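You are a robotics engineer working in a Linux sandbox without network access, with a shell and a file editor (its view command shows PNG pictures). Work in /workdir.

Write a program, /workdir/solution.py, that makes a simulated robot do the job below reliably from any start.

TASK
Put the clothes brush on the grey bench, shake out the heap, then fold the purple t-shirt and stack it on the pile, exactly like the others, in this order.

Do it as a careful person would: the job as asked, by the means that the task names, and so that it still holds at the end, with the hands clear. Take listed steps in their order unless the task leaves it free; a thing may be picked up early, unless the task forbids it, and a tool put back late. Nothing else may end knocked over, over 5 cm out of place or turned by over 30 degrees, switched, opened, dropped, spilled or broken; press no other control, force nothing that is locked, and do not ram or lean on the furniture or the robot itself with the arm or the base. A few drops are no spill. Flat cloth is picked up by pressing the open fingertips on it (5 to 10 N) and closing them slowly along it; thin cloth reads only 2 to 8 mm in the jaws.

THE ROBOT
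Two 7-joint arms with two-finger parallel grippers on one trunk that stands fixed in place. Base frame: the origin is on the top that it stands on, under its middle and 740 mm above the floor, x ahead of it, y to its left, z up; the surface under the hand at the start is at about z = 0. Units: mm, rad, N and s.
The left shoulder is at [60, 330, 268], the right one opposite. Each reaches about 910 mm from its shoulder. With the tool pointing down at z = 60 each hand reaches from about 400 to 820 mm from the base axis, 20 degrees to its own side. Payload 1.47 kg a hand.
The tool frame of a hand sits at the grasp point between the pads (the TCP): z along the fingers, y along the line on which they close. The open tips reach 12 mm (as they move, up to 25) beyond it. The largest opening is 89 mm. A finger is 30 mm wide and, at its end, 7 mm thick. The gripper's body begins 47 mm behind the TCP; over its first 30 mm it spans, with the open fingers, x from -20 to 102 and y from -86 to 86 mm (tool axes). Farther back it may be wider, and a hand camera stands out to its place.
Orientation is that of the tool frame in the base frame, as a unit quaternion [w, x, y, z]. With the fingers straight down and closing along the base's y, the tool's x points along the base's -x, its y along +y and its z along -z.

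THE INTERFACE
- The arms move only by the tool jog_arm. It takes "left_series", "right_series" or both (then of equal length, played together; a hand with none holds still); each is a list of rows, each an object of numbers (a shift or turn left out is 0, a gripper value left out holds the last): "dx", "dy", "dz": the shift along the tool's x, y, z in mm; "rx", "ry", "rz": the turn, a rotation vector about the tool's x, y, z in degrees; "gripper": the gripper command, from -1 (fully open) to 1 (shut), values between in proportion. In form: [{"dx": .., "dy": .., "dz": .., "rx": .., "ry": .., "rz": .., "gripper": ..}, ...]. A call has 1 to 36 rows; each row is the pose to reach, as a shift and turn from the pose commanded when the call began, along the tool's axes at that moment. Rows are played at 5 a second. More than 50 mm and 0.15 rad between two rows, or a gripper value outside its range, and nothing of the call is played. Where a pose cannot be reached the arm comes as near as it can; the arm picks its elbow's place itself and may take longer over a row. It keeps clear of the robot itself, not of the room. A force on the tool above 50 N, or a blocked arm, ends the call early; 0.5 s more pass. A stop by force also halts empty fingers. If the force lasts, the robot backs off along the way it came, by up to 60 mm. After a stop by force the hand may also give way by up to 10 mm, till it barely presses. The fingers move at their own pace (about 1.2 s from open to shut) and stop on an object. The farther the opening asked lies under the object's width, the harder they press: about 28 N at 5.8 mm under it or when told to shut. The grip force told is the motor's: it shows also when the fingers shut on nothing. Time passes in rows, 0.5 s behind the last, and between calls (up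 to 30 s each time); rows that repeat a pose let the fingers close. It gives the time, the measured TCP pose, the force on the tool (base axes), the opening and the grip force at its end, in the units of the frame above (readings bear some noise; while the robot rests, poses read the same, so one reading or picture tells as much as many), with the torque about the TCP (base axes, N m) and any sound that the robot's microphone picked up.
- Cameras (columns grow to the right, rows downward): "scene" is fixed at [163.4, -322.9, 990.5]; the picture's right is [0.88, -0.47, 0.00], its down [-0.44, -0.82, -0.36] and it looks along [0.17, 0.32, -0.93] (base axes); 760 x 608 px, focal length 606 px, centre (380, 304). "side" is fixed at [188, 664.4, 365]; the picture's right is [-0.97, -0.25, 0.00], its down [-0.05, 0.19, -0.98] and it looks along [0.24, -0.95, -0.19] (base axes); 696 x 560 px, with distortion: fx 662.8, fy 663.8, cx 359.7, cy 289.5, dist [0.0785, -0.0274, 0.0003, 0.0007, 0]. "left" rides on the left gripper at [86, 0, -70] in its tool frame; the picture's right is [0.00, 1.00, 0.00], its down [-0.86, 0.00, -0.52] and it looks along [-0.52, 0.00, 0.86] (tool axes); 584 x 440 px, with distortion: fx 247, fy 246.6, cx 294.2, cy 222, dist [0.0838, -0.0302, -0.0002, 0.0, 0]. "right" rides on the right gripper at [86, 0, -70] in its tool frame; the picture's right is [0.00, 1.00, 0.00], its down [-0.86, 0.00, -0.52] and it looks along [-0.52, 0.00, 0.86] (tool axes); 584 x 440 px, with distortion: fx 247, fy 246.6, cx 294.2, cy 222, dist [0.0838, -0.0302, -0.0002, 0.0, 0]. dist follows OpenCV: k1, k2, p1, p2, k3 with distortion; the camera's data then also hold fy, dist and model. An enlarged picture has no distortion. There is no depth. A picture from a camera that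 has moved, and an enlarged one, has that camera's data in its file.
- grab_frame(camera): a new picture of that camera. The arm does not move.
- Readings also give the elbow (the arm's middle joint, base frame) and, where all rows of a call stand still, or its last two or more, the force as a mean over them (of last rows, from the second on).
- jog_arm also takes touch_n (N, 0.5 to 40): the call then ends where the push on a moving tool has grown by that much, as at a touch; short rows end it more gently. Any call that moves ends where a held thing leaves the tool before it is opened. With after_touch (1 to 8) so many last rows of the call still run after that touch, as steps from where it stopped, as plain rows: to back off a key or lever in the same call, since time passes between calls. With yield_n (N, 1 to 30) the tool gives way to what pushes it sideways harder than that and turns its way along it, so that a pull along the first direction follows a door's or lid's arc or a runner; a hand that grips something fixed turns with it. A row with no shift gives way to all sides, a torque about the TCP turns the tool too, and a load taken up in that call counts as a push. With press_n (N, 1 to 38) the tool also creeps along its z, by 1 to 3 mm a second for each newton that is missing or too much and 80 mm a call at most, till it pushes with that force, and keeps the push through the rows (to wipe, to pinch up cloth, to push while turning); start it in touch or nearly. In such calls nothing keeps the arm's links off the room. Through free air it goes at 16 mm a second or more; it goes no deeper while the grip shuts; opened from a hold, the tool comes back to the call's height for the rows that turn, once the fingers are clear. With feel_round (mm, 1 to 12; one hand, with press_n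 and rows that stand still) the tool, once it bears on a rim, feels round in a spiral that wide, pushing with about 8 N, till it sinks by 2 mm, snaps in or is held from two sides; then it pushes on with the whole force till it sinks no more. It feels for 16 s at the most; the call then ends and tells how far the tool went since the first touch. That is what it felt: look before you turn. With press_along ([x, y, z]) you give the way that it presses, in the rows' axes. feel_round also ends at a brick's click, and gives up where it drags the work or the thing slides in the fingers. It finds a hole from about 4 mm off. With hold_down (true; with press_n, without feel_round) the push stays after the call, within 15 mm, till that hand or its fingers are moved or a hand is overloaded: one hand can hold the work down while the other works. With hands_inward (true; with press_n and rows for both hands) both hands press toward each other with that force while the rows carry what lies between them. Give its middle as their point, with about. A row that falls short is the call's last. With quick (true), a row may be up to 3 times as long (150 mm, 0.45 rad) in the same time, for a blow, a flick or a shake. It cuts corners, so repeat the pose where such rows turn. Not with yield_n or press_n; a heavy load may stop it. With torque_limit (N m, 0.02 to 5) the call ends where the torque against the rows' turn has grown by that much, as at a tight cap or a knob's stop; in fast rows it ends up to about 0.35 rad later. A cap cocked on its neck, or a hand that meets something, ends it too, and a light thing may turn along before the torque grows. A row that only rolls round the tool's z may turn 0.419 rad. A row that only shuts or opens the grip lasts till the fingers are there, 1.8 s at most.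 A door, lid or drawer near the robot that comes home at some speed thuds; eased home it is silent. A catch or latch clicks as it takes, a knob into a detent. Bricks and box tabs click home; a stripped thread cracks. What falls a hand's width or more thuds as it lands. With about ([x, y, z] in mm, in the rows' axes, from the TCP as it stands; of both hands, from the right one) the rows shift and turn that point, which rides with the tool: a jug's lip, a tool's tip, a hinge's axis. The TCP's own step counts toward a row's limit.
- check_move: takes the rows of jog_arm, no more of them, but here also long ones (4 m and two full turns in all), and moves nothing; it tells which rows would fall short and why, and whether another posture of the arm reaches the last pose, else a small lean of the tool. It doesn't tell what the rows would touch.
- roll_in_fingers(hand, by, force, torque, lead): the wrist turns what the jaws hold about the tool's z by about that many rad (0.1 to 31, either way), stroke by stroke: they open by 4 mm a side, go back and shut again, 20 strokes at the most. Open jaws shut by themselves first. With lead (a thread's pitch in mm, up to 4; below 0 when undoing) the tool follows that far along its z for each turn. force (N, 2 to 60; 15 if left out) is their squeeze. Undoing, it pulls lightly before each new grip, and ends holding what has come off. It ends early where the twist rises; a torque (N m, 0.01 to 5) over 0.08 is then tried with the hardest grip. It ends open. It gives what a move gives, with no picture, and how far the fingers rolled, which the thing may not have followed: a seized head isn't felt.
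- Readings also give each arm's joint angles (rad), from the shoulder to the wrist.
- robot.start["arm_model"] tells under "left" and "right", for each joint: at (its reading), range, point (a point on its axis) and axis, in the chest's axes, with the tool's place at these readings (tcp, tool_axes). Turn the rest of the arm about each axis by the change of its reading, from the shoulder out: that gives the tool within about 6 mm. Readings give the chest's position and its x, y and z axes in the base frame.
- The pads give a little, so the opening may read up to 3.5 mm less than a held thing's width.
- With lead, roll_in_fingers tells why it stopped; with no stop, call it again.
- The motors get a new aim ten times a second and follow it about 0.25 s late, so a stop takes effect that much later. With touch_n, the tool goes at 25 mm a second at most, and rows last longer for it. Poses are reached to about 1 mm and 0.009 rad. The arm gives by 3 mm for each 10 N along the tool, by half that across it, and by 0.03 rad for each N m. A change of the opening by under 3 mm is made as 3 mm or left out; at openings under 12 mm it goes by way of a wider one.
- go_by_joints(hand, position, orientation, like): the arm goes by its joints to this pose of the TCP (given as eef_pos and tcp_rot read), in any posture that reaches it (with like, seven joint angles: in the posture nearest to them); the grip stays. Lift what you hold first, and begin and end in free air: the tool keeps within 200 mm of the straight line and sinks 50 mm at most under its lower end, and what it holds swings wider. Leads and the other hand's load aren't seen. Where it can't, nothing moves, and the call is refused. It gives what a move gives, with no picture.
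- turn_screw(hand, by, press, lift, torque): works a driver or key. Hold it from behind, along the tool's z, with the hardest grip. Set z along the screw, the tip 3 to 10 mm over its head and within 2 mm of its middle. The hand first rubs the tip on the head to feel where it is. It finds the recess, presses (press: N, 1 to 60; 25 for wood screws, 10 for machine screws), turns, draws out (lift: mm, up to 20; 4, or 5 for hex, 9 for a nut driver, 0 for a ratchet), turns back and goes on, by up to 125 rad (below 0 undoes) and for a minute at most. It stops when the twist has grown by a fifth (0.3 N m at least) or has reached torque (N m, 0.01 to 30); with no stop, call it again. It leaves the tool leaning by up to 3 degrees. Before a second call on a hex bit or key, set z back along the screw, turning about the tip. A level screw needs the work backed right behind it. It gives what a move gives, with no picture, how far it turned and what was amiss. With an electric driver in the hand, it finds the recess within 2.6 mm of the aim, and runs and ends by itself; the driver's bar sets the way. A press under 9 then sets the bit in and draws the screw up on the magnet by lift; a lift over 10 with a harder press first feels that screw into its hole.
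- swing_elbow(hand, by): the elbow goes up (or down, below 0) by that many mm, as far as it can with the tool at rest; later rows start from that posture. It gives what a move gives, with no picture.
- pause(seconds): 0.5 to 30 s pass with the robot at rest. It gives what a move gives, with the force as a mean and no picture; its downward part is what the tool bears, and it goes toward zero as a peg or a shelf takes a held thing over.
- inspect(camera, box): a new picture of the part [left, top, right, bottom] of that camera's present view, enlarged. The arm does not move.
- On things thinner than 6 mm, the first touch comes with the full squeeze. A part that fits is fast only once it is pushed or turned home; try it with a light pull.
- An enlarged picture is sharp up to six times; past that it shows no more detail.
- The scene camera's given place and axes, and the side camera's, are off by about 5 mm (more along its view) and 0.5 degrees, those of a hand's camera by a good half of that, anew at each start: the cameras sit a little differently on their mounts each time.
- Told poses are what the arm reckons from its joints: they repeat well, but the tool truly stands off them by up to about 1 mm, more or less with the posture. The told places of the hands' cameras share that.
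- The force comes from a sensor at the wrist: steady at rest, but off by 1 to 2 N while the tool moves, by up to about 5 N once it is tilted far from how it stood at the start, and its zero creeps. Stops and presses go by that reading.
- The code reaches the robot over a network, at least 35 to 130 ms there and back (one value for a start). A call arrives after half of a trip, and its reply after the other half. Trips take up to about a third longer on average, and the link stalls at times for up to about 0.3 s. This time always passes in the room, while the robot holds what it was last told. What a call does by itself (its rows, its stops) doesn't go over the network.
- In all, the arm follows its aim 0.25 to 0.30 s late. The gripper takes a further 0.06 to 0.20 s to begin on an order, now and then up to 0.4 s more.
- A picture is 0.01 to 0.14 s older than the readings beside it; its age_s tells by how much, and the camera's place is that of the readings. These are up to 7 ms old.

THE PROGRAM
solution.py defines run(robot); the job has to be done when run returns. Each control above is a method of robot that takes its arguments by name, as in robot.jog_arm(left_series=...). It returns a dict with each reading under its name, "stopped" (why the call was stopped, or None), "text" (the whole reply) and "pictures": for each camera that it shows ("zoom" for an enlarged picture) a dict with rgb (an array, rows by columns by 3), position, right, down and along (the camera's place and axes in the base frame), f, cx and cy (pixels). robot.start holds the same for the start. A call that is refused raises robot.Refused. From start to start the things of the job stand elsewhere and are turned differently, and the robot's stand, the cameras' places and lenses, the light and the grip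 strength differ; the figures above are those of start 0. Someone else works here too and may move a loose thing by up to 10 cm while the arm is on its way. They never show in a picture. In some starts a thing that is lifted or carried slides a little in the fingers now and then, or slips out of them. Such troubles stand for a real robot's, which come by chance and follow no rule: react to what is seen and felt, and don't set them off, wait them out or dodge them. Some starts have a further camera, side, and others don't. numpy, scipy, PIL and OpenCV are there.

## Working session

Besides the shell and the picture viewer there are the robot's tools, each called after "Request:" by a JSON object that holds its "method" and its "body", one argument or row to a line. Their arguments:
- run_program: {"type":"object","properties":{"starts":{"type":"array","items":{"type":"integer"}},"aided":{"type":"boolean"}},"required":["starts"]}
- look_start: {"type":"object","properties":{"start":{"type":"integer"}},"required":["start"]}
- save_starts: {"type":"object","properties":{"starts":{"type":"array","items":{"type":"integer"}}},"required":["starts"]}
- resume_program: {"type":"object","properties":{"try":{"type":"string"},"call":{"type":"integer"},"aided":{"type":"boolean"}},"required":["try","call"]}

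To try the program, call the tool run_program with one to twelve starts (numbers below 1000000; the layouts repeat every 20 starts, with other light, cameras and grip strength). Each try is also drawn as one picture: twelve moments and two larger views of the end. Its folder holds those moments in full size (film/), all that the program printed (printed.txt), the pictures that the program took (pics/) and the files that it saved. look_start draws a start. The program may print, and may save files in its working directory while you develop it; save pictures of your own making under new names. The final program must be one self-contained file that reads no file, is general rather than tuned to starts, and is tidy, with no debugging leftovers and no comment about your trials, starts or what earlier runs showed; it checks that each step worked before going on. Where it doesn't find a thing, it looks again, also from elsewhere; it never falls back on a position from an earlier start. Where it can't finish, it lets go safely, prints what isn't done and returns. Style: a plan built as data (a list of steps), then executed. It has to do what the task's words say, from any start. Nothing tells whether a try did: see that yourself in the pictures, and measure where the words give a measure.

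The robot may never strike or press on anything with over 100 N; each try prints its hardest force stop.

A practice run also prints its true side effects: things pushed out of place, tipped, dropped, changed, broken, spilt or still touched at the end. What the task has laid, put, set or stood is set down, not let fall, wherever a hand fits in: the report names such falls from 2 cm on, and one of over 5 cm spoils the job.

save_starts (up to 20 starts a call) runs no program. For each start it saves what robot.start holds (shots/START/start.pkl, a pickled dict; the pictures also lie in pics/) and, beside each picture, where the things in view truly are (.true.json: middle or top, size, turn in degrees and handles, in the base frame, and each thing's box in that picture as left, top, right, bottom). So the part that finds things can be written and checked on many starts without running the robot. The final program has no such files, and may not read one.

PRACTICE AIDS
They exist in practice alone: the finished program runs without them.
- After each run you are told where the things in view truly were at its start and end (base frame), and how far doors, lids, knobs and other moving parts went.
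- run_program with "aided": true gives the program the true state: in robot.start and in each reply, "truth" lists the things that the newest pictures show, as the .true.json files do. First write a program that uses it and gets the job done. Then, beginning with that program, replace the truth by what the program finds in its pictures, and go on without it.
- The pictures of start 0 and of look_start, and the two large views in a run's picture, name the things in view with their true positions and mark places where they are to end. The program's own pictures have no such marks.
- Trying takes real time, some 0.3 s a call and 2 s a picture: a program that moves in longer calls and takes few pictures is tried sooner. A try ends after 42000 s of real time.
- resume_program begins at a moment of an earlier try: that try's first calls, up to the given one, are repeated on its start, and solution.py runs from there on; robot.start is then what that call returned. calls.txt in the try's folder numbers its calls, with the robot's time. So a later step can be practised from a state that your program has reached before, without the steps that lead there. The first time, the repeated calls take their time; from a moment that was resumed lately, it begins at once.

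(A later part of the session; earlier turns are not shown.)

```bash
cd /workdir && cat dev/p2.py dev/p3.py
```

```text
# ---------------------------------------------------------------- seeing
# The hand cameras' pictures are laid onto a level plane: row and column of that map are x and y.

CELL = 2.5
MAP_ORIGIN = np.array([-200.0, -1100.0])
MAP = np.stack(np.meshgrid(np.arange(MAP_ORIGIN[0], 850, CELL), np.arange(MAP_ORIGIN[1], 950, CELL), indexing="ij"), -1)
COLOURS = {                     # log(red / green) and log(blue / green), less those of the bench
    "bench": (0.01, -0.01), "shirt": (0.13, 0.48), "pile": (0.39, 0.22), "tray": (-0.38, 0.29),
    "board": (0.24, -0.39), "brush": (0.36, -0.32), "rag": (0.75, -1.05)}
FINGER_IN_PICTURE = np.array([  # one open finger and half the gripper, in focal lengths from the middle
    [0.55, 0.14], [0.37, 0.14], [0.32, 0.40], [0.48, 0.74], [0.0, 0.74], [0.0, 1.0], [1.3, 1.0], [1.25, 0.84], [0.93, 0.55]])


def disc(diameter):
    size = 2 * round(diameter / CELL / 2) + 1
    return cv2.getStructuringElement(cv2.MORPH_ELLIPSE, (size, size))


def opened(mask, diameter):
    return cv2.morphologyEx(mask.astype(np.uint8), cv2.MORPH_OPEN, disc(diameter)) > 0


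def closed(mask, diameter):
    return cv2.morphologyEx(mask.astype(np.uint8), cv2.MORPH_CLOSE, disc(diameter)) > 0


def grown(mask, by):
    return cv2.dilate(mask.astype(np.uint8), disc(2 * by)) > 0


def area(mask):
    return np.count_nonzero(mask) * CELL ** 2


def to_cells(points):
    """Places as the (column, row) pairs that OpenCV draws with."""
    return np.round((np.asarray(points) - MAP_ORIGIN) / CELL)[..., ::-1].astype(np.int32)


def value_at(layer, points):
    cells = np.clip(to_cells(points), 0, [layer.shape[1] - 1, layer.shape[0] - 1])
    return layer[cells[..., 1], cells[..., 0]]


def filled(outline):
    return cv2.fillPoly(np.zeros(MAP.shape[:2], np.uint8), [to_cells(outline)], 1) > 0


def outlines(mask):
    """The outer outlines of a mask's patches, the largest first."""
    found, _ = cv2.findContours(mask.astype(np.uint8), cv2.RETR_EXTERNAL, cv2.CHAIN_APPROX_NONE)
    return [MAP_ORIGIN + CELL * line[:, 0, ::-1] for line in sorted(found, key=cv2.contourArea, reverse=True)]


def box_round(points, near_angle=None):
    """The rectangle that fits an outline best, along its longer side or the side nearest a given angle."""
    def spread(angle):
        local = turned(points, -angle)
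        low, high = np.percentile(local, [4, 96], axis=0)
        return np.minimum(np.abs(np.minimum(local - low, high - local).min(axis=1)), 12).mean(), angle, low, high
    _, angle, low, high = min((spread(angle) for angle in np.arange(-45, 45, 0.5)), key=lambda fit: fit[0])
    middle, size = turned((low + high) / 2, angle), high - low
    crosswise = size[1] > size[0] if near_angle is None else abs(wrap(angle - near_angle, 0, 180)) > 45
    if crosswise:
        angle, size = angle + 90, size[::-1]
    return Box(middle, tuple(size), wrap(angle, near_angle or 0.0, 180))


def project(picture, points):
    """The pixels of points in a picture, and their place in focal lengths from its middle."""
    offset = (points - picture["position"]).astype(np.float32)
    depth = np.maximum(offset @ np.float32(picture["along"]), 1)
    x, y = offset @ np.float32(picture["right"]) / depth, offset @ np.float32(picture["down"]) / depth
    k1, k2 = picture.get("dist", (0, 0))[:2]
    square = np.minimum(x * x + y * y, 2.6)
    scale = 1 + k1 * square + k2 * square * square
    return (np.float32(picture["cx"] + picture["f"] * scale * x),
            np.float32(picture["cy"] + picture.get("fy", picture["f"]) * scale * y))


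class View:
    """Hand camera pictures seen from above, as if everything lay at one height, or at those of a map.

    The top of a heap seems to lie beside it; carve keeps only what all pictures show as shirt.
    """

    def __init__(self, pictures, z, carve=False):
        points = np.dstack([MAP, np.full(MAP.shape[:2], z)])
        layers, weights = [], []
        for picture in pictures:
            u, v = project(picture, points)
            colour = np.log(cv2.GaussianBlur(picture["rgb"].astype(np.float32), (0, 0), 0.7) + 2)
            layer = cv2.remap(colour, u, v, cv2.INTER_LINEAR)
            free = cv2.remap(self.unmasked(picture), u, v, cv2.INTER_NEAREST) > 0
            free &= ~self.behind(picture.get("links", ()), np.asarray(picture["position"]), np.min(z))
            weight = free / length(points - picture["position"])
            layers.append(layer - self.bench_colour(layer[weight > 0.8 * weight.max()]))
            blue = layers[-1][..., 2] - layers[-1][..., 1]
            weights.append(weight * np.where(carve & (np.abs(blue) < 0.12), 10, 1))
        best = np.argmax(weights, axis=0)
        colour = np.take_along_axis(np.array(layers), best[None, :, :, None], axis=0)[0]
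        self.seen = np.max(weights, axis=0) > 0
        self.light = colour[..., 1]
        self.tint = colour[..., [0, 2]] - colour[..., [1]]
        self.kind = np.argmin([self.unlike(np.float32(tint)) for tint in COLOURS.values()], axis=0)

    def unlike(self, tint):
        """The distance from a colour, which a camera may show somewhat paler or stronger."""
        strength = np.clip(self.tint @ tint / (tint @ tint), 0.8, 1.3)
        return length(self.tint - strength[..., None] * tint)

    @staticmethod
    def unmasked(picture):
        free = np.ones(picture["rgb"].shape[:2], np.uint8)
        for side in (1, -1):
            corners = FINGER_IN_PICTURE * [side, 1] * picture["f"] + [picture["cx"], picture["cy"]]
            cv2.fillPoly(free, [corners.astype(np.int32)], 0)
        return free

    @staticmethod
    def behind(links, eye, z):
        """Where the arms' links, given as points along them, hide the plane."""
        hidden = np.zeros(MAP.shape[:2], np.uint8)
        for point in links:
            if point[2] < eye[2] - 60:
                scale = (eye[2] - z) / (eye[2] - point[2])
                centre = eye[:2] + scale * (point[:2] - eye[:2])
                cv2.circle(hidden, to_cells(centre).tolist(), round(55 * scale / CELL), 1, -1)
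        return hidden > 0

    @staticmethod
    def bench_colour(samples):
        """The bench is the commonest grey among the brighter samples."""
        samples = samples[samples[:, 1] > np.percentile(samples[:, 1], 25)][::5]
        tint = samples[:, [0, 2]] - samples[:, [1]]
        grey = np.array([0.02, -0.08])
        for radius in (0.22, 0.14, 0.08):
            distance = length(tint - grey)
            near = distance <= max(radius, np.percentile(distance, 3))
            grey = np.median(tint[near], axis=0)
        return np.median(samples[near, 1]) + np.float32([grey[0], 0, grey[1]])

    def mask(self, colour, room=None):
        mask = self.seen & (self.kind == list(COLOURS).index(colour))
        if room:
            mask &= (MAP[..., 0] < room.back + 15) & (MAP[..., 1] > room.right) & (MAP[..., 1] < room.left + 90)
            mask &= MAP[..., 0] > room.near - 100
        return mask


def find_room(view):
    """The bench ends in a dark seam at the back wall, and in a change of colour at either side."""
    x, y = MAP[:, 0, 0], MAP[0, :, 1]
    ahead = np.abs(y) < 330
    rows = np.nonzero((x > 560) & (view.seen[:, ahead].mean(axis=1) > 0.7))[0]
    back = x[rows[np.argmin([np.median(view.light[row, ahead & view.seen[row]]) for row in rows])]] - 10
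    band = (x > back - 260) & (x < back - 40)
    layers = cv2.GaussianBlur(np.dstack([view.light, view.tint]), (0, 0), 1.5)
    slope = (np.gradient(layers, axis=1) * ~grown(~view.seen, 12)[..., None])[band].mean(axis=0)
    edge = length(slope) * (np.abs(y - 20) > 250)
    trials = np.arange(-400, 250, CELL)
    score = sum(np.interp(trials + side * BENCH_SIZE[1] / 2, y, edge, 0, 0) for side in (1, -1))
    middle = trials[np.argmax(score)]
    return Room(back - BENCH_SIZE[0], back, middle - BENCH_SIZE[1] / 2, middle + BENCH_SIZE[1] / 2)


def find_box(view, room, colour, size, tolerance):
    """The patch of a colour whose rectangle is most like the given size, or None."""
    mask = opened(closed(view.mask(colour, room), 8), min(28, size[1] / 2))
    boxes = []
    for line in outlines(mask)[:4]:
        if len(line) * CELL > size[0]:
            boxes.append(box_round(line[~value_at(grown(~view.seen, 6), line)] if len(line) > 200 else line))
    best = min(boxes, key=lambda box: np.abs(np.subtract(box.size, size)).max(), default=None)
    return best if best and np.abs(np.subtract(best.size, size)).max() < tolerance else None


def patch_middle(view, room, colour, otherwise):
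    patches = outlines(opened(view.mask(colour, room), 20))
    return (patches[0].min(axis=0) + patches[0].max(axis=0)) / 2 if patches else otherwise


# ---------------------------------------------------------------- the shirt
# Places on the shirt are (down from the back of the neck, out from its middle line).

HALF_PATTERN = np.array([(-5, 0), (-17, 72), (2, 90), (44, 203), (154, 367), (276, 285), (255, 243), (652, 240)], float)
PATTERN = np.vstack([HALF_PATTERN, HALF_PATTERN[:0:-1] * [1, -1]])
LANDMARKS = {                   # where to pinch, the way into the cloth there, and how far off a hold may be
    "hem": ((623, 211), -135, 85), "shoulder": ((66, 190), -22, 85), "sleeve": ((170, 332), -78, 110)}
FOLD_ENDS = np.array([(52.0, 154.0), (626.0, 144.0)])       # where to pinch for a side fold: shoulder and hem
SLEEVE_GRIPS = np.array([(146, 310), (138, 295), (128, 280), (120, 266), (130, 252), (150, 248)], float)
HEM_GRIPS = np.array([(625, 212), (618, 204), (605, 200), (595, 190)], float)
PRINT = Box(np.array([208.0, 0.0]), (120.0, 220.0), 0.0)
STEP = 8.0                      # between the points of an outline


def along_outline(line, smooth=0.0):
    """Even points along a closed line, and their outward normals."""
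    ring = np.vstack([line, line[:1]])
    run = np.concatenate([[0], np.cumsum(length(np.diff(ring, axis=0)))])
    marks = np.arange(0, run[-1], STEP)

    def at(shift):
        return np.column_stack([np.interp(marks + shift, run, axis, period=run[-1]) for axis in ring.T])
    tangent = at(5 + smooth) - at(-5 - smooth)
    winding = np.sign(cv2.contourArea(line.astype(np.float32), True))
    return at(0), turned(tangent / np.maximum(length(tangent), 1e-6)[:, None], -90 * winding)


def depth_map(mask):
    """The distance from a mask's edge: above zero inside it, below zero outside."""
    inside, outside = (cv2.distanceTransform(part.astype(np.uint8), cv2.DIST_L2, 5) for part in (mask, ~mask))
    return CELL * (inside - outside)


SEAM, SEAM_NORMALS = along_outline(PATTERN)
PATTERN_DEPTH = depth_map(filled(PATTERN))
FABRIC = MAP[::8, ::8][PATTERN_DEPTH[::8, ::8] > 0]
FABRIC_CELL = (8 * CELL) ** 2


@dataclass
class Placement:
    """Where the flat pattern lies; sign is -1 for a part that lies turned over."""
    origin: np.ndarray
    angle: float
    sign: int = 1

    def turn(self, vectors):
        return turned(np.asarray(vectors) * [1, self.sign], self.angle)

    def place(self, points):
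        return self.origin + self.turn(points)

    def on_shirt(self, places):
        return turned(np.asarray(places) - self.origin, -self.angle) * [1, self.sign]


@dataclass
class Hold:
    """How the shirt was last laid: the ends of the held line, as it would lie with no slack."""
    ends: np.ndarray
    trail: np.ndarray           # from that line toward the rest of the shirt
    slack: float                # how far short of that line the hands let go

    def depth(self, places):
        return (np.asarray(places) - self.ends[0]) @ self.trail

    def mirrored(self, places):
        return places - 2 * self.depth(places)[..., None] * self.trail

    def flap(self, main):
        """The placement of what hung on the other side of the line."""
        return Placement(self.mirrored(main.origin), 2 * bearing(self.trail) + 180 - main.angle, -main.sign)


class Shirt:
    """The shirt as a view shows it."""

    def __init__(self, view, room):
        lines = outlines(closed(opened(view.mask("shirt", room), 6), 12))
        if not lines or area(filled(lines[0])) < 6000:
            raise Trouble("the purple t-shirt is not in sight")
        self.view = view
        self.mask = filled(lines[0])
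        self.depth = depth_map(self.mask)
        self.points = MAP[::2, ::2][self.mask[::2, ::2]]
        edge, normals = along_outline(lines[0], smooth=4)
        true_edge = ~value_at(grown(~view.seen, 10), edge)
        self.hidden = STEP * np.count_nonzero(~true_edge)
        self.edge, self.normals = edge[true_edge], normals[true_edge]
        self.tree = cKDTree(np.hstack([self.edge, 25 * self.normals]))
        self.print = self.printed()

    def tip(self, toward):
        """The farthest point in a direction, the way into the cloth from there, and the area around it."""
        reach = self.points @ toward
        tip = self.points[reach > reach.max() - 4].mean(axis=0)
        near = self.points[length(self.points - tip) < 60]
        return tip, bearing(near.mean(axis=0) - tip), len(near) * (2 * CELL) ** 2

    def inside(self, place, depth):
        """The point nearest to a place that lies so deep within the outline."""
        deep = self.points[value_at(self.depth, self.points) >= min(depth, self.depth.max() - 5)]
        return deep[np.argmin(length(deep - place))]

    def folded(self, near_angle):
        """The rectangle round the folded shirt, along the line midway between its sides."""
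        box = box_round(self.edge, near_angle)
        local, outward_across = box.local(self.edge), self.normals @ direction(box.angle + 90)
        sides = [local[(side * outward_across > 0.85) & (side * local[:, 1] > box.size[1] / 4)] for side in (1, -1)]
        if min(map(len, sides)) < 12:
            raise Trouble("the folded shirt has no straight sides")
        angle = box.angle + math.degrees(np.mean([np.polyfit(*side.T, 1)[0] for side in sides]))
        low, high = np.percentile(turned(self.edge, -angle), [1, 99], axis=0)
        return Box(turned((low + high) / 2, angle), tuple(high - low), angle)

    def printed(self):
        """The places of the dark print, which is on the front."""
        light = cv2.GaussianBlur(self.view.light, (0, 0), 1.0)
        around = cv2.morphologyEx(np.where(self.mask, light, -9).astype(np.float32), cv2.MORPH_CLOSE, disc(70))
        blue = cv2.GaussianBlur(self.view.tint[..., 1], (0, 0), 1.5)
        dark = (around - light > 0.27) & (blue < 0.85 * np.median(blue[self.mask]))
        return MAP[opened(dark & (self.depth > 5) & self.view.seen, 18)]

    def gaps(self, placement):
        """How far each point of the pattern's edge is from a like piece of outline, and from which."""
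        return self.tree.query(np.hstack([placement.place(SEAM), 25 * placement.turn(SEAM_NORMALS)]))

    def settle(self, placement, weights, scales=(30, 22, 16, 12, 10, 10)):
        """Draw the weighted part of the pattern's edge onto the outline."""
        for scale in scales:
            gap, index = self.gaps(placement)
            weight = weights * np.exp(-(gap / scale) ** 2 / 2)
            points, normals = placement.place(SEAM), self.normals[index]
            centre = np.average(points, axis=0, weights=weights + 1e-9)
            slopes = np.column_stack([normals, (turned(points - centre, 90) * normals).sum(axis=1) / 200])
            errors = ((self.edge[index] - points) * normals).sum(axis=1)
            shift = np.linalg.solve((slopes.T * weight) @ slopes + np.eye(3), (slopes.T * weight) @ errors)
            angle = math.degrees(shift[2] / 200)
            placement = Placement(centre + shift[:2] + turned(placement.origin - centre, angle),
                                  placement.angle + angle, placement.sign)
        return placement

    def guesses(self, count=48):
        """Placements for which many pieces of the outline vote."""
        found = []
        for angle in range(0, 360, 4):
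            outer, inner = np.nonzero(self.normals @ turned(SEAM_NORMALS, angle).T > 0.96)
            origins = self.edge[outer] - turned(SEAM, angle)[inner]
            votes, xs, ys = np.histogram2d(*origins.T, bins=[np.arange(-400, 1200, 12), np.arange(-1200, 1400, 12)])
            votes = cv2.GaussianBlur(votes, (0, 0), 1.0)
            rows, columns = np.nonzero(votes == cv2.dilate(votes, np.ones((7, 7))))
            for peak in np.argsort(-votes[rows, columns])[:4]:
                found.append((votes[rows[peak], columns[peak]], Placement(np.array([xs[rows[peak]], ys[columns[peak]]]) + 6.0, angle)))
        chosen = []
        for _, guess in sorted(found, key=lambda item: -item[0]):
            if len(chosen) < count and all(length(guess.place(FOLD_ENDS) - other.place(FOLD_ENDS)).max() > 60 for other in chosen):
                chosen.append(guess)
        return chosen


class Fit:
    """The pattern, folded along the line by which it was held, laid over the shirt's outline."""

    def __init__(self, shirt, hold, guess):
        self.shirt, self.hold = shirt, hold
        self.main = shirt.settle(guess, self.flat(guess))
        self.flap = shirt.settle(hold.flap(self.main), self.flat(hold.flap(self.main)), scales=(25, 18, 12, 10))
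        self.main, self.flap = sorted((self.main, self.flap), key=lambda part: -np.sum(hold.depth(part.place(FABRIC)) > 0))
        self.held = self.main.on_shirt(hold.ends)
        matched = np.zeros(len(shirt.edge))
        missing, covered = 0.0, np.zeros(len(shirt.points[::16]), bool)
        for part in (self.main, self.flap):
            gap, index = shirt.gaps(part)
            np.maximum.at(matched, index, self.flat(part) * np.exp(-(gap / 9) ** 2 / 2))
            fabric = part.place(FABRIC)
            fabric = fabric[(hold.depth(fabric) > hold.slack + 30) & value_at(shirt.view.seen, fabric)]
            missing += np.clip(-value_at(shirt.depth, fabric) / 25, 0, 1).sum() * FABRIC_CELL
            covered |= value_at(PATTERN_DEPTH, part.on_shirt(shirt.points[::16])) > -12
        extra = np.count_nonzero(~covered & (hold.depth(shirt.points[::16]) > 2 * hold.slack + 30)) * FABRIC_CELL
        inset = value_at(PATTERN_DEPTH, self.held)
        astray = np.maximum(np.abs(inset - 20) - 35, 0).sum()
        misprinted = np.all([PRINT.distance(part.on_shirt(shirt.print)) > 25 for part in (self.main, self.flap)], axis=0)
        misprinted &= hold.depth(shirt.print) > 2 * hold.slack + 30
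        self.score = STEP * matched.sum() - (missing / 2 + extra) / 80 - 3 * astray - area(misprinted) / 10

    @classmethod
    def best(cls, shirt, hold):
        return max((cls(shirt, hold, guess) for guess in shirt.guesses()), key=lambda fit: fit.score)

    def flat(self, part):
        """Which points of the pattern's edge lie clear of the held line in this part."""
        return (self.hold.depth(part.place(SEAM)) > self.hold.slack + 15).astype(float)

    def locate(self, point, spread=130):
        """The placement around a point of the shirt, if the outline bears it out there."""
        part = self.main if self.hold.depth(self.main.place(point)) > 0 else self.flap
        away = length(SEAM - point)
        local = self.shirt.settle(part, self.flat(part) * np.exp(-(away / spread) ** 2 / 2))
        borne_out = np.mean(self.shirt.gaps(local)[0][away < 80] < 15) > 0.55
        return local if borne_out and value_at(self.shirt.depth, local.place(point)) > 10 else None

    def spots(self):
        """The landmarks that can be pinched: (name, side) -> place, way into the cloth, and doubt."""
        spots = {}
        for (name, (point, inward, tolerance)), side in itertools.product(LANDMARKS.items(), (1, -1)):
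            point = np.multiply(point, [1, side])
            off = length(self.held - point)
            if off.min() < tolerance:
                end = self.hold.ends[np.argmin(off)] + self.hold.slack * self.hold.trail
                place = self.shirt.inside(end, 16)
                near = self.shirt.points[length(self.shirt.points - place) < 70]
                spots[name, side] = place, bearing(near.mean(axis=0) - place), off.min() / 100
            elif local := self.locate(point):
                other = self.flap if local.sign == self.main.sign else self.main
                overlap = value_at(PATTERN_DEPTH, other.on_shirt(local.place(point))) > -10
                spots[name, side] = local.place(point), bearing(local.turn(direction(inward * side))), 1.0 * overlap
        return spots

    def free_side(self):
        """The side of the shirt away from the held line, if that line runs down the other side."""
        side = -np.sign(self.held[:, 1].mean())
        lengthwise = abs(self.hold.trail @ direction(self.main.angle)) < 0.4
        return side if lengthwise and -side * self.held[:, 1].mean() > 90 else None

    def fold_ends(self):
        """The shoulder and hem ends of the free side's fold line, if the shirt lies spread with its hem to the right."""
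        if not self.free_side():
            return None
        points = FOLD_ENDS * [1, self.free_side()]
        parts = [self.locate(point, spread=170) for point in points]
        if not all(parts):
            return None
        ends = np.array([part.place(point) for part, point in zip(parts, points)])
        return ends if -45 < ends[0, 1] - ends[1, 1] - length(points[1] - points[0]) < 30 else None

    def face_up(self):
        return area(PRINT.distance(self.main.on_shirt(self.shirt.print)) < 20) > 450
```

```bash
cd /workdir && sed -n 1,330p dev/p4.py
```

```text
# ---------------------------------------------------------------- the job

BRUSH_SIZE, BRUSH_HEIGHT = (122.0, 42.0), 30.0
TRAY_SIZE, TRAY_HEIGHT = (310.0, 230.0), 50.0
PILE_SEEN, PILE_HEIGHT = (340.0, 276.0), 44.0       # the pile's top, short of the collar's points
PACKET = (362.0, 280.0)                             # the folded shirt
PINCH_OPENING = 60.0
PLEAT = 20.0                    # a fold comes to lie so far beyond the fingertips that laid it
HANG_X = 235.0                  # the shirt hangs clear of the arms' feet here
COLLAR_Y = 260.0                # the right hand still reaches the collar here
SCOOP = dict(hem_bite=38.0, hem_thick=7.0, bite=52.0, thick=14.0, slant=28.0, force=6.0, inset=33.0, short=48.0, arc=145.0, end_slant=18.0, early=15.0)


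class Job:
    def __init__(self, robot):
        self.robot = robot
        self.arms = Arms(robot)
        self.room = self.pile = self.lane = self.hem_y = None
        self.tray_place = self.tray_home = None
        self.hold = self.fit = self.corner = self.seen = self.strip = self.packet = None
        self.face_up = False        # known from an earlier sight of the print, which a flap may hide

    # ------------------------------------------------------------ looking

    def picture(self, hand):
        """A picture by a hand's camera, with points along the links that may stand in its way."""
        reply = self.robot.grab_frame(camera=hand)
        links = []
        for arm in HANDS:
            position, turn = self.arms.tcp(arm)
            joints = [SHOULDER[arm] * [1, 1, 0], SHOULDER[arm], self.arms.now[arm + "_elbow"], position - turn.apply([0, 0, 247])]
            for start, end in itertools.pairwise(joints + [position] * (arm != hand)):
                links += list(np.linspace(start, end, 8))
        return {**reply["pictures"][hand], "links": links}

    def look(self, places, z=340.0, heading=None):
        """Pictures from above a place for each hand named."""
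        paths = {}
        for hand, place in places.items():
            facing = outward(hand, place) if heading is None else heading
            offset = place - 84 * direction(facing) - SHOULDER[hand][:2]
            place = SHOULDER[hand][:2] + np.clip(length(offset) + 34, 200, 700) * direction(bearing(offset))
            paths[hand] = [{"z": max(self.arms.pose(hand)[2], min(z, 200))},
                           {"place": place, "z": z, "heading": facing, "lean": 22, **UPRIGHT, "opening": WIDE_OPEN}]
        self.arms.move(paths)
        for hand in places:
            self.arms.keep_elbow_up(hand)
        return [self.picture(hand) for hand in places]

    def rest(self, *hands):
        """Move hands up and aside, out of the other one's way."""
        places = {"left": np.array([270.0, 590.0]), "right": np.array([300.0, max(-560.0, self.room.right + 160)])}
        self.arms.move({hand: [{"z": max(self.arms.pose(hand)[2], 250)},
                               {"place": places[hand], "z": 310, "heading": outward(hand, places[hand]), **UPRIGHT, "opening": WIDE_OPEN}]
                        for hand in hands})

    def work_with(self, hand):
        self.rest(*(other for other in HANDS if other != hand))
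        return hand

    def find(self, what, hand, near, size, heights, tolerance=28):
        """Find a thing by its colour and size, from above a place and else from around it."""
        for shift in ((0, 0), (20, 20), (-70, 70), (70, -70), (0, 150)):
            pictures = self.look({hand: near + shift})
            for top, lies_there in heights:
                view = View(pictures, top - 2)
                box = find_box(view, self.room, what, size, tolerance)
                if box and lies_there(box.middle):
                    return box, top
            near = patch_middle(view, self.room, what, near) if size[1] > 100 else near
        raise Trouble(f"the {what} is not in sight")

    def on_pile(self, place):
        return self.pile.distance(place) < 0

    def floor(self, place):
        return PILE_HEIGHT * self.on_pile(place)

    def see_shirt(self, z=5.0, heaped=False):
        """Look over the whole lane with both hands; again from elsewhere if a part was hidden."""
        middle, pictures = np.array([self.room.back - 220, self.hem_y + 335]), []
        for shift, apart in (([0, 0], 190), ([-130, 0], 260), ([-60, -260], 190)):
            pictures += self.look({hand: middle + shift + [0, SIDE[hand] * apart] for hand in HANDS}, heading=0)
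            view = View(pictures, z, carve=heaped)
            if area(opened(view.mask("shirt", self.room), 20)) > 15000 and Shirt(view, self.room).hidden < 60:
                break
        return Shirt(view, self.room)

    def find_pile(self, near):
        top, _ = self.find("pile", self.work_with("right"), near, PILE_SEEN, [(PILE_HEIGHT, lambda _: True)])
        self.pile = Box(top.at(8), PACKET, top.angle)

    def survey(self):
        for hand in sorted(HANDS, key=lambda hand: -SIDE[hand] * self.arms.pose(hand)[1]):
            self.arms.unwind(hand, [425, 20 + 350 * SIDE[hand], 360, 0, 24, 0, 0])
        view = View([self.picture(hand) for hand in HANDS], 0.0)
        self.room = self.arms.room = find_room(view)
        ends = {"pile": self.room.right + 350, "tray": self.room.left - 200}
        rough = {what: patch_middle(view, self.room, what, np.array([self.room.back - 350, y])) for what, y in ends.items()}
        self.find_pile(rough["pile"])
        self.tray_place = rough["tray"]
        self.lane = (self.pile.corners()[:, 1].max() + 10, self.room.left - 5)
        self.hem_y = max(self.lane[0] + 22, min(-130, self.room.left - 650))

    # ------------------------------------------------------------ the brush and the tray

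    def grasp(self, hand, place, heading, z, opening, width):
        """Take a rigid thing from above."""
        self.arms.move({hand: [{"place": place, "z": max(z + 130, 220), "heading": heading, **UPRIGHT, "opening": opening},
                               {"z": z + 45, "speed": STEADY}]}, speed=STEADY)
        if not self.arms.move({hand: [{"z": z}]}, speed=5, touch_n=6):
            self.arms.move({hand: [{"opening": 0}, {}, {}]}, speed=SLOW)
            if width[0] < self.arms.gap(hand) < width[1]:
                self.arms.holding.add(hand)
                return
        self.arms.move({hand: [{"opening": opening}, {}, {"z": z + 120}]}, speed=STEADY)
        raise Trouble("the fingers did not close on the thing")

    def set_down(self, hand, z, opening):
        """Lower what the hand holds till it stands, at about z, and let go."""
        self.arms.move({hand: [{"z": min(z + 18, self.arms.pose(hand)[2])}]}, speed=SLOW)
        self.arms.move({hand: [{"z": max(z - 20, 3)}]}, speed=3, touch_n=2)
        self.arms.move({hand: [{"opening": opening}, {}, {}, {"z": z + 110}]}, speed=SLOW)

    def find_brush(self, near):
        return self.find("brush", "right", near, BRUSH_SIZE,
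                         [(PILE_HEIGHT + BRUSH_HEIGHT, self.on_pile), (BRUSH_HEIGHT, lambda _: True)], tolerance=22)

    def free_place(self):
        """A clear place for the brush, right of the pile, and its heading there."""
        view = View(self.look({"right": np.array([self.room.back - 230, max(self.pile.middle[1] - 230, self.room.right + 140)])}), 0.0)
        bare = opened(view.mask("bench", self.room), 6)
        clearance = depth_map(closed(bare, 10) & (MAP[..., 0] < self.room.back) & (self.pile.distance(MAP) > 20))
        options = []
        for x, y, axis in itertools.product(np.arange(250, self.room.back - 90, 15),
                                            np.arange(self.room.right + 60, self.pile.middle[1] - 120, 15), (0, 45, 90, 135)):
            place = np.array([x, y])
            room = value_at(clearance, place + np.outer([-45, 0, 45], direction(axis))).min()
            options.append((min(room, 75) - self.pile.distance(place) / 10, room, place, heading_along("right", place, axis)))
        for _, room, place, heading in sorted(options, key=lambda option: -option[0]):
            if room > 40 and self.room.strain("right", place, heading) == 0:
                return place, heading
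        raise Trouble("the bench has no free place for the brush")

    def put_brush_on_bench(self):
        place, heading = self.free_place()
        brush, top = self.find_brush(self.pile.at(0, 70))
        z = top - BRUSH_HEIGHT + 6
        self.grasp("right", brush.middle, heading_along("right", brush.middle, brush.angle), z, 80, (26, 50))
        self.arms.move({"right": [{"z": PILE_HEIGHT + 24}, {"place": place, "heading": heading}]}, speed=SLOW)
        self.set_down("right", 6, 66)
        brush, top = self.find_brush(place)
        if top > BRUSH_HEIGHT or brush.middle[1] > self.pile.middle[1] or self.pile.distance(brush.corners()).min() < 5:
            raise Trouble("the brush does not lie clear of the pile")

    def parking_side(self):
        return 1 if self.room.left > 660 else -1

    def find_tray(self):
        hand = self.work_with("left" if self.tray_place[1] > -100 else "right")
        tray, _ = self.find("tray", hand, self.tray_place, TRAY_SIZE,
                            [(PILE_HEIGHT + TRAY_HEIGHT, self.on_pile), (TRAY_HEIGHT, lambda _: True)])
        return Box(tray.middle, TRAY_SIZE, wrap(tray.angle, 45 * self.parking_side(), 180))

    def tray_grip(self, tray, goal):
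        """The strain, the hand, the wall and the turn for carrying the tray by the middle of a long wall."""
        options = []
        for hand, side, half_turn in itertools.product(HANDS, (1, -1), (0, 180)):
            wall = side * (TRAY_SIZE[1] / 2 - 4)
            strain = sum(self.room.strain(hand, box.at(0, wall), box.angle + half_turn, z=60) for box in (tray, goal))
            options.append((strain - SIDE[hand] * side + half_turn / 90, hand, wall, half_turn))
        return min(options)

    def carry_tray(self, tray, goal):
        """The way leads round the foot of the arm that carries, and high over the shirt."""
        _, hand, wall, half_turn = self.tray_grip(tray, goal)
        foot, path = SHOULDER[self.work_with(hand)][:2], []
        ends = [(outward(hand, box.middle), length(box.middle - foot), box.angle, 230 if box.middle[0] > 280 else 120) for box in (tray, goal)]
        for around, radius, angle, z in np.linspace(*ends, 7):
            middle = np.clip(foot + radius * direction(around), [-200, self.room.right + 210], [self.room.back - 210, 1000])
            path.append({"place": Box(middle, TRAY_SIZE, angle).at(0, wall), "z": z, "heading": angle + half_turn})
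        path[0]["place"], path[-1]["place"] = tray.at(0, wall), goal.at(0, wall)
        self.grasp(hand, path[0]["place"], path[0]["heading"], self.floor(tray.middle) + 16, 45, (0.8, 8))
        self.arms.move({hand: [{"z": self.floor(tray.middle) + 50, "speed": SLOW}, *path]}, speed=40)
        self.set_down(hand, self.floor(goal.middle) + 16, 45)
        self.tray_place = goal.middle

    def bring_tray(self, tray, goal, relay):
        """Move the tray till it stands at the goal; by way of a relay place if no hand reaches both."""
        for _ in range(4):
            if length(tray.middle - goal.middle) < 20 and abs(tray.angle - goal.angle) < 10:
                return
            stops = [stop for stop in (goal, relay) if self.tray_grip(tray, stop)[0] < math.inf]
            if not stops:
                break
            self.carry_tray(tray, stops[0])
            tray = self.find_tray()
        raise Trouble("the tray does not get to its place")

    def park_tray(self):
        """The shirt needs the tray's place too, so the tray waits beside the foot of an arm."""
        tray, side = self.find_tray(), self.parking_side()
        self.tray_home = self.tray_home or tray
        wall = np.array([[TRAY_SIZE[1] / 2, 590 * side + along] for along in np.linspace(-155, 155, 12)])
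        x = next((x for x in np.arange(30.0, -10.0, -5.0) if self.pile.distance(wall + [x, 0]).min() > 45), -10.0)
        self.bring_tray(tray, Box(np.array([x, 590.0 * side]), TRAY_SIZE, 90.0 * side), Box(self.pile.at(0, 10), TRAY_SIZE, self.pile.angle))

    def return_tray(self):
        relay = Box(np.array([self.room.back - 330, max(self.lane[0] + 170, 0)]), TRAY_SIZE, 0.0)
        self.bring_tray(self.find_tray(), self.tray_home, relay)

    # ------------------------------------------------------------ handling cloth

    def easiest(self, hand, place, axis, freedom=90):
        """The strain and heading of the best pinch at a place, with the jaws closing about across an axis."""
        options = []
        for off in sorted(range(-freedom, freedom + 1, 15), key=abs):
            heading = heading_along(hand, place, axis + off)
            options.append((self.room.strain(hand, place, heading) + abs(off) / 3, heading))
        return min(options)

    def pinch(self, spots, top=5.0):
        """Press the open fingertips on the cloth and close them along it. spots: hand -> (place, heading)."""
        if any(self.room.strain(hand, *spot) == math.inf for hand, spot in spots.items()):
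            raise Trouble("the place to pinch is out of reach")
        approach = {hand: [{"place": place, "z": top + 90, "heading": heading, **UPRIGHT, "opening": PINCH_OPENING},
                           {"z": top + 4, "speed": 35}] for hand, (place, heading) in spots.items()}
        for force in (6, 9):
            self.arms.move(approach)
            self.arms.move({hand: [{}, {"opening": 0}, {}] for hand in approach}, speed=STEADY, press_n=force)
            self.arms.holding |= {hand for hand in approach if self.arms.gap(hand) > 1.2}
            approach = {hand: [{"z": top + 20}, {"opening": PINCH_OPENING}, {"z": top, "speed": SLOW}]
                        for hand in approach if hand not in self.arms.holding}
            if not approach:
                return
        raise Trouble("the fingers caught no cloth")

    def scoop_poses(self, hand, place, inward, bite, thickness):
        """The inner finger rests on the cloth at a place, while the outer one slides up to it along the bench."""
        gaps = np.arange(min(bite + 20, 86), 15.0, -6.0)
        slant = np.minimum(np.arcsin(thickness / (gaps + FINGER)), math.radians(SCOOP["slant"]))
        beyond = np.interp(gaps, *FINGER_REACH) - TIP
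        back = gaps / 2 * np.cos(slant) + beyond * np.sin(slant)
        z = (gaps / 2 + FINGER) * np.sin(slant) + beyond * np.cos(slant)
        ways = sorted(itertools.product(range(-30, 31, 10), range(0, 37, 6)), key=lambda way: abs(way[0]) + way[1])
        for off, tilt in ways:
            heading = wrap(inward + off - 90, 0, 180)
            side = np.sign(wrap(inward + off - heading))
            poses = np.column_stack([place - np.outer(back, direction(inward + off)), z + tilt / 4,
                                     np.tile([heading, 0, tilt], (len(gaps), 1)), side * np.degrees(slant), gaps])
            if self.room.margin(hand, poses).min() >= 0:
                return poses
        raise Trouble("the place to scoop is out of reach")

    def scoop(self, box, end, bite, thickness):
        """Take all the layers at an end of the folded shirt; a pinch from above would get only the top ones."""
        spots, inward = self.end_spots(box, end, bite), box.angle + 90 + 90 * end
        poses = {hand: self.scoop_poses(hand, place, inward, bite, thickness) for hand, place in spots.items()}
        paths = {hand: [{name: pose[index] for name, index in Arms.POSE.items()} for pose in poses[hand]] for hand in poses}
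        self.arms.move({hand: [{**path[0], "z": 130}, {"z": path[0]["z"] + 3, "speed": 35}] for hand, path in paths.items()})
        self.arms.move({hand: [{}, {}] for hand in paths}, speed=STEADY, press_n=SCOOP["force"])
        for hand, path in paths.items():
            offset = self.arms.pose(hand)[2] - path[0]["z"]
            for waypoint in path:
                waypoint["z"] += min(offset, 1.5)
        self.arms.move({hand: [*path[1:], {"opening": 0, "z": path[-1]["z"] + 2}, {}, {}] for hand, path in paths.items()}, speed=STEADY)
        self.arms.holding |= set(spots)
        if min(map(self.arms.gap, spots)) < 1.2:
            raise Trouble("the fingers caught no cloth")

    def lay(self, start, end, slope_from, low, width=None):
        """Let what hangs from the bar come down at 45 degrees between two places, and let go of it."""
        run = length(end - start)
        slope = min(run, slope_from - low)
        width = width or self.arms.bar()[5]
        self.arms.carry([{"place": start, "z": slope_from},
                         {"place": start + (end - start) * slope / run, "z": slope_from - slope},
                         {"place": end, "z": low, "width": width, "speed": SLOW}, {},
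                         {"opening": 36}, {}, {"z": low + 90}])

    @staticmethod
    def smoothing_release(place, z, toward):
        """Waypoints that open the hands and stroke the end of the cloth over as they leave."""
        return [{"place": place, "z": z, "speed": SLOW}, {}, {"opening": 30}, {},
                {"place": place + 25 * direction(toward), "z": z + 22, "speed": SLOW}, {"z": z + 100, "slant": 0}]

    def note_hold(self, middle, width, trail, slack=0.0):
        trail = np.array([trail, 0.0])
        self.face_up = False
        self.hold = Hold(middle - slack * trail + np.outer([1, -1], [0, width / 2]), trail, slack)

    def nearest_x(self, ys):
        """The least x at which both hands work at ease, at the given y of each."""
        for x in np.arange(190.0, 300.0, 5.0):
            if all(self.room.strain(hand, np.array([x, y]), 90) < math.inf for hand, y in zip(HANDS, ys)):
                return x
        return HANG_X

    # ------------------------------------------------------------ shaking out

    def pinch_edge(self, angles):
        """Take the shirt by the most pointed bit of its edge, in one of some directions. Returns whether it is a corner."""
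        shirt = self.see_shirt(z=10, heaped=True)
        options = []
        for angle in angles:
            tip, inward, bulk = shirt.tip(direction(angle))
            strain, heading = self.easiest("left", tip + 28 * direction(inward), inward)
            options.append((bulk / 100 + strain / 2 + 40 * (abs(self.pile.distance(tip)) < 70), angle, tip, inward, heading, bulk))
        _, _, tip, inward, heading, bulk = min(options)
        self.rest("right")
        try:
            self.pinch({"left": (tip + 28 * direction(inward), heading)}, top=self.floor(tip) + 10)
        except Trouble:
            self.arms.move({"left": [{"z": 150, "opening": PINCH_OPENING}]})
            self.pinch({"left": (tip + 70 * direction(inward), heading)}, top=self.floor(tip) + 15)
            return False
        return bulk < 3600 and area(shirt.mask) > 110000

    def shake_and_trail(self, high, low):
        """Shake the shirt in the left hand, and lower it along the bench, so that its lowest end lies apart."""
        start = np.array([min(270.0, self.room.back - 410), max(self.lane[0] + 110, -150.0)])
        end = np.array([370.0, min(start[1] + high - low, self.room.left - 150)])
        half_way = np.array([start[0], (start[1] + end[1]) / 2])
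        up, down = {"z": high}, {"z": high - 110}
        self.arms.move({"left": [{"place": start + [20, 60], "z": 500, "heading": outward("left", start)}, {"place": start, **up},
                                 down, down, up, up, down, down, up, up, up, {"z": high - 40, "speed": 55},
                                 {"place": half_way, "z": (high + low) / 2 - 30, "speed": 55},
                                 {"place": end, "z": low, "heading": outward("left", end), "speed": 55}]})
```

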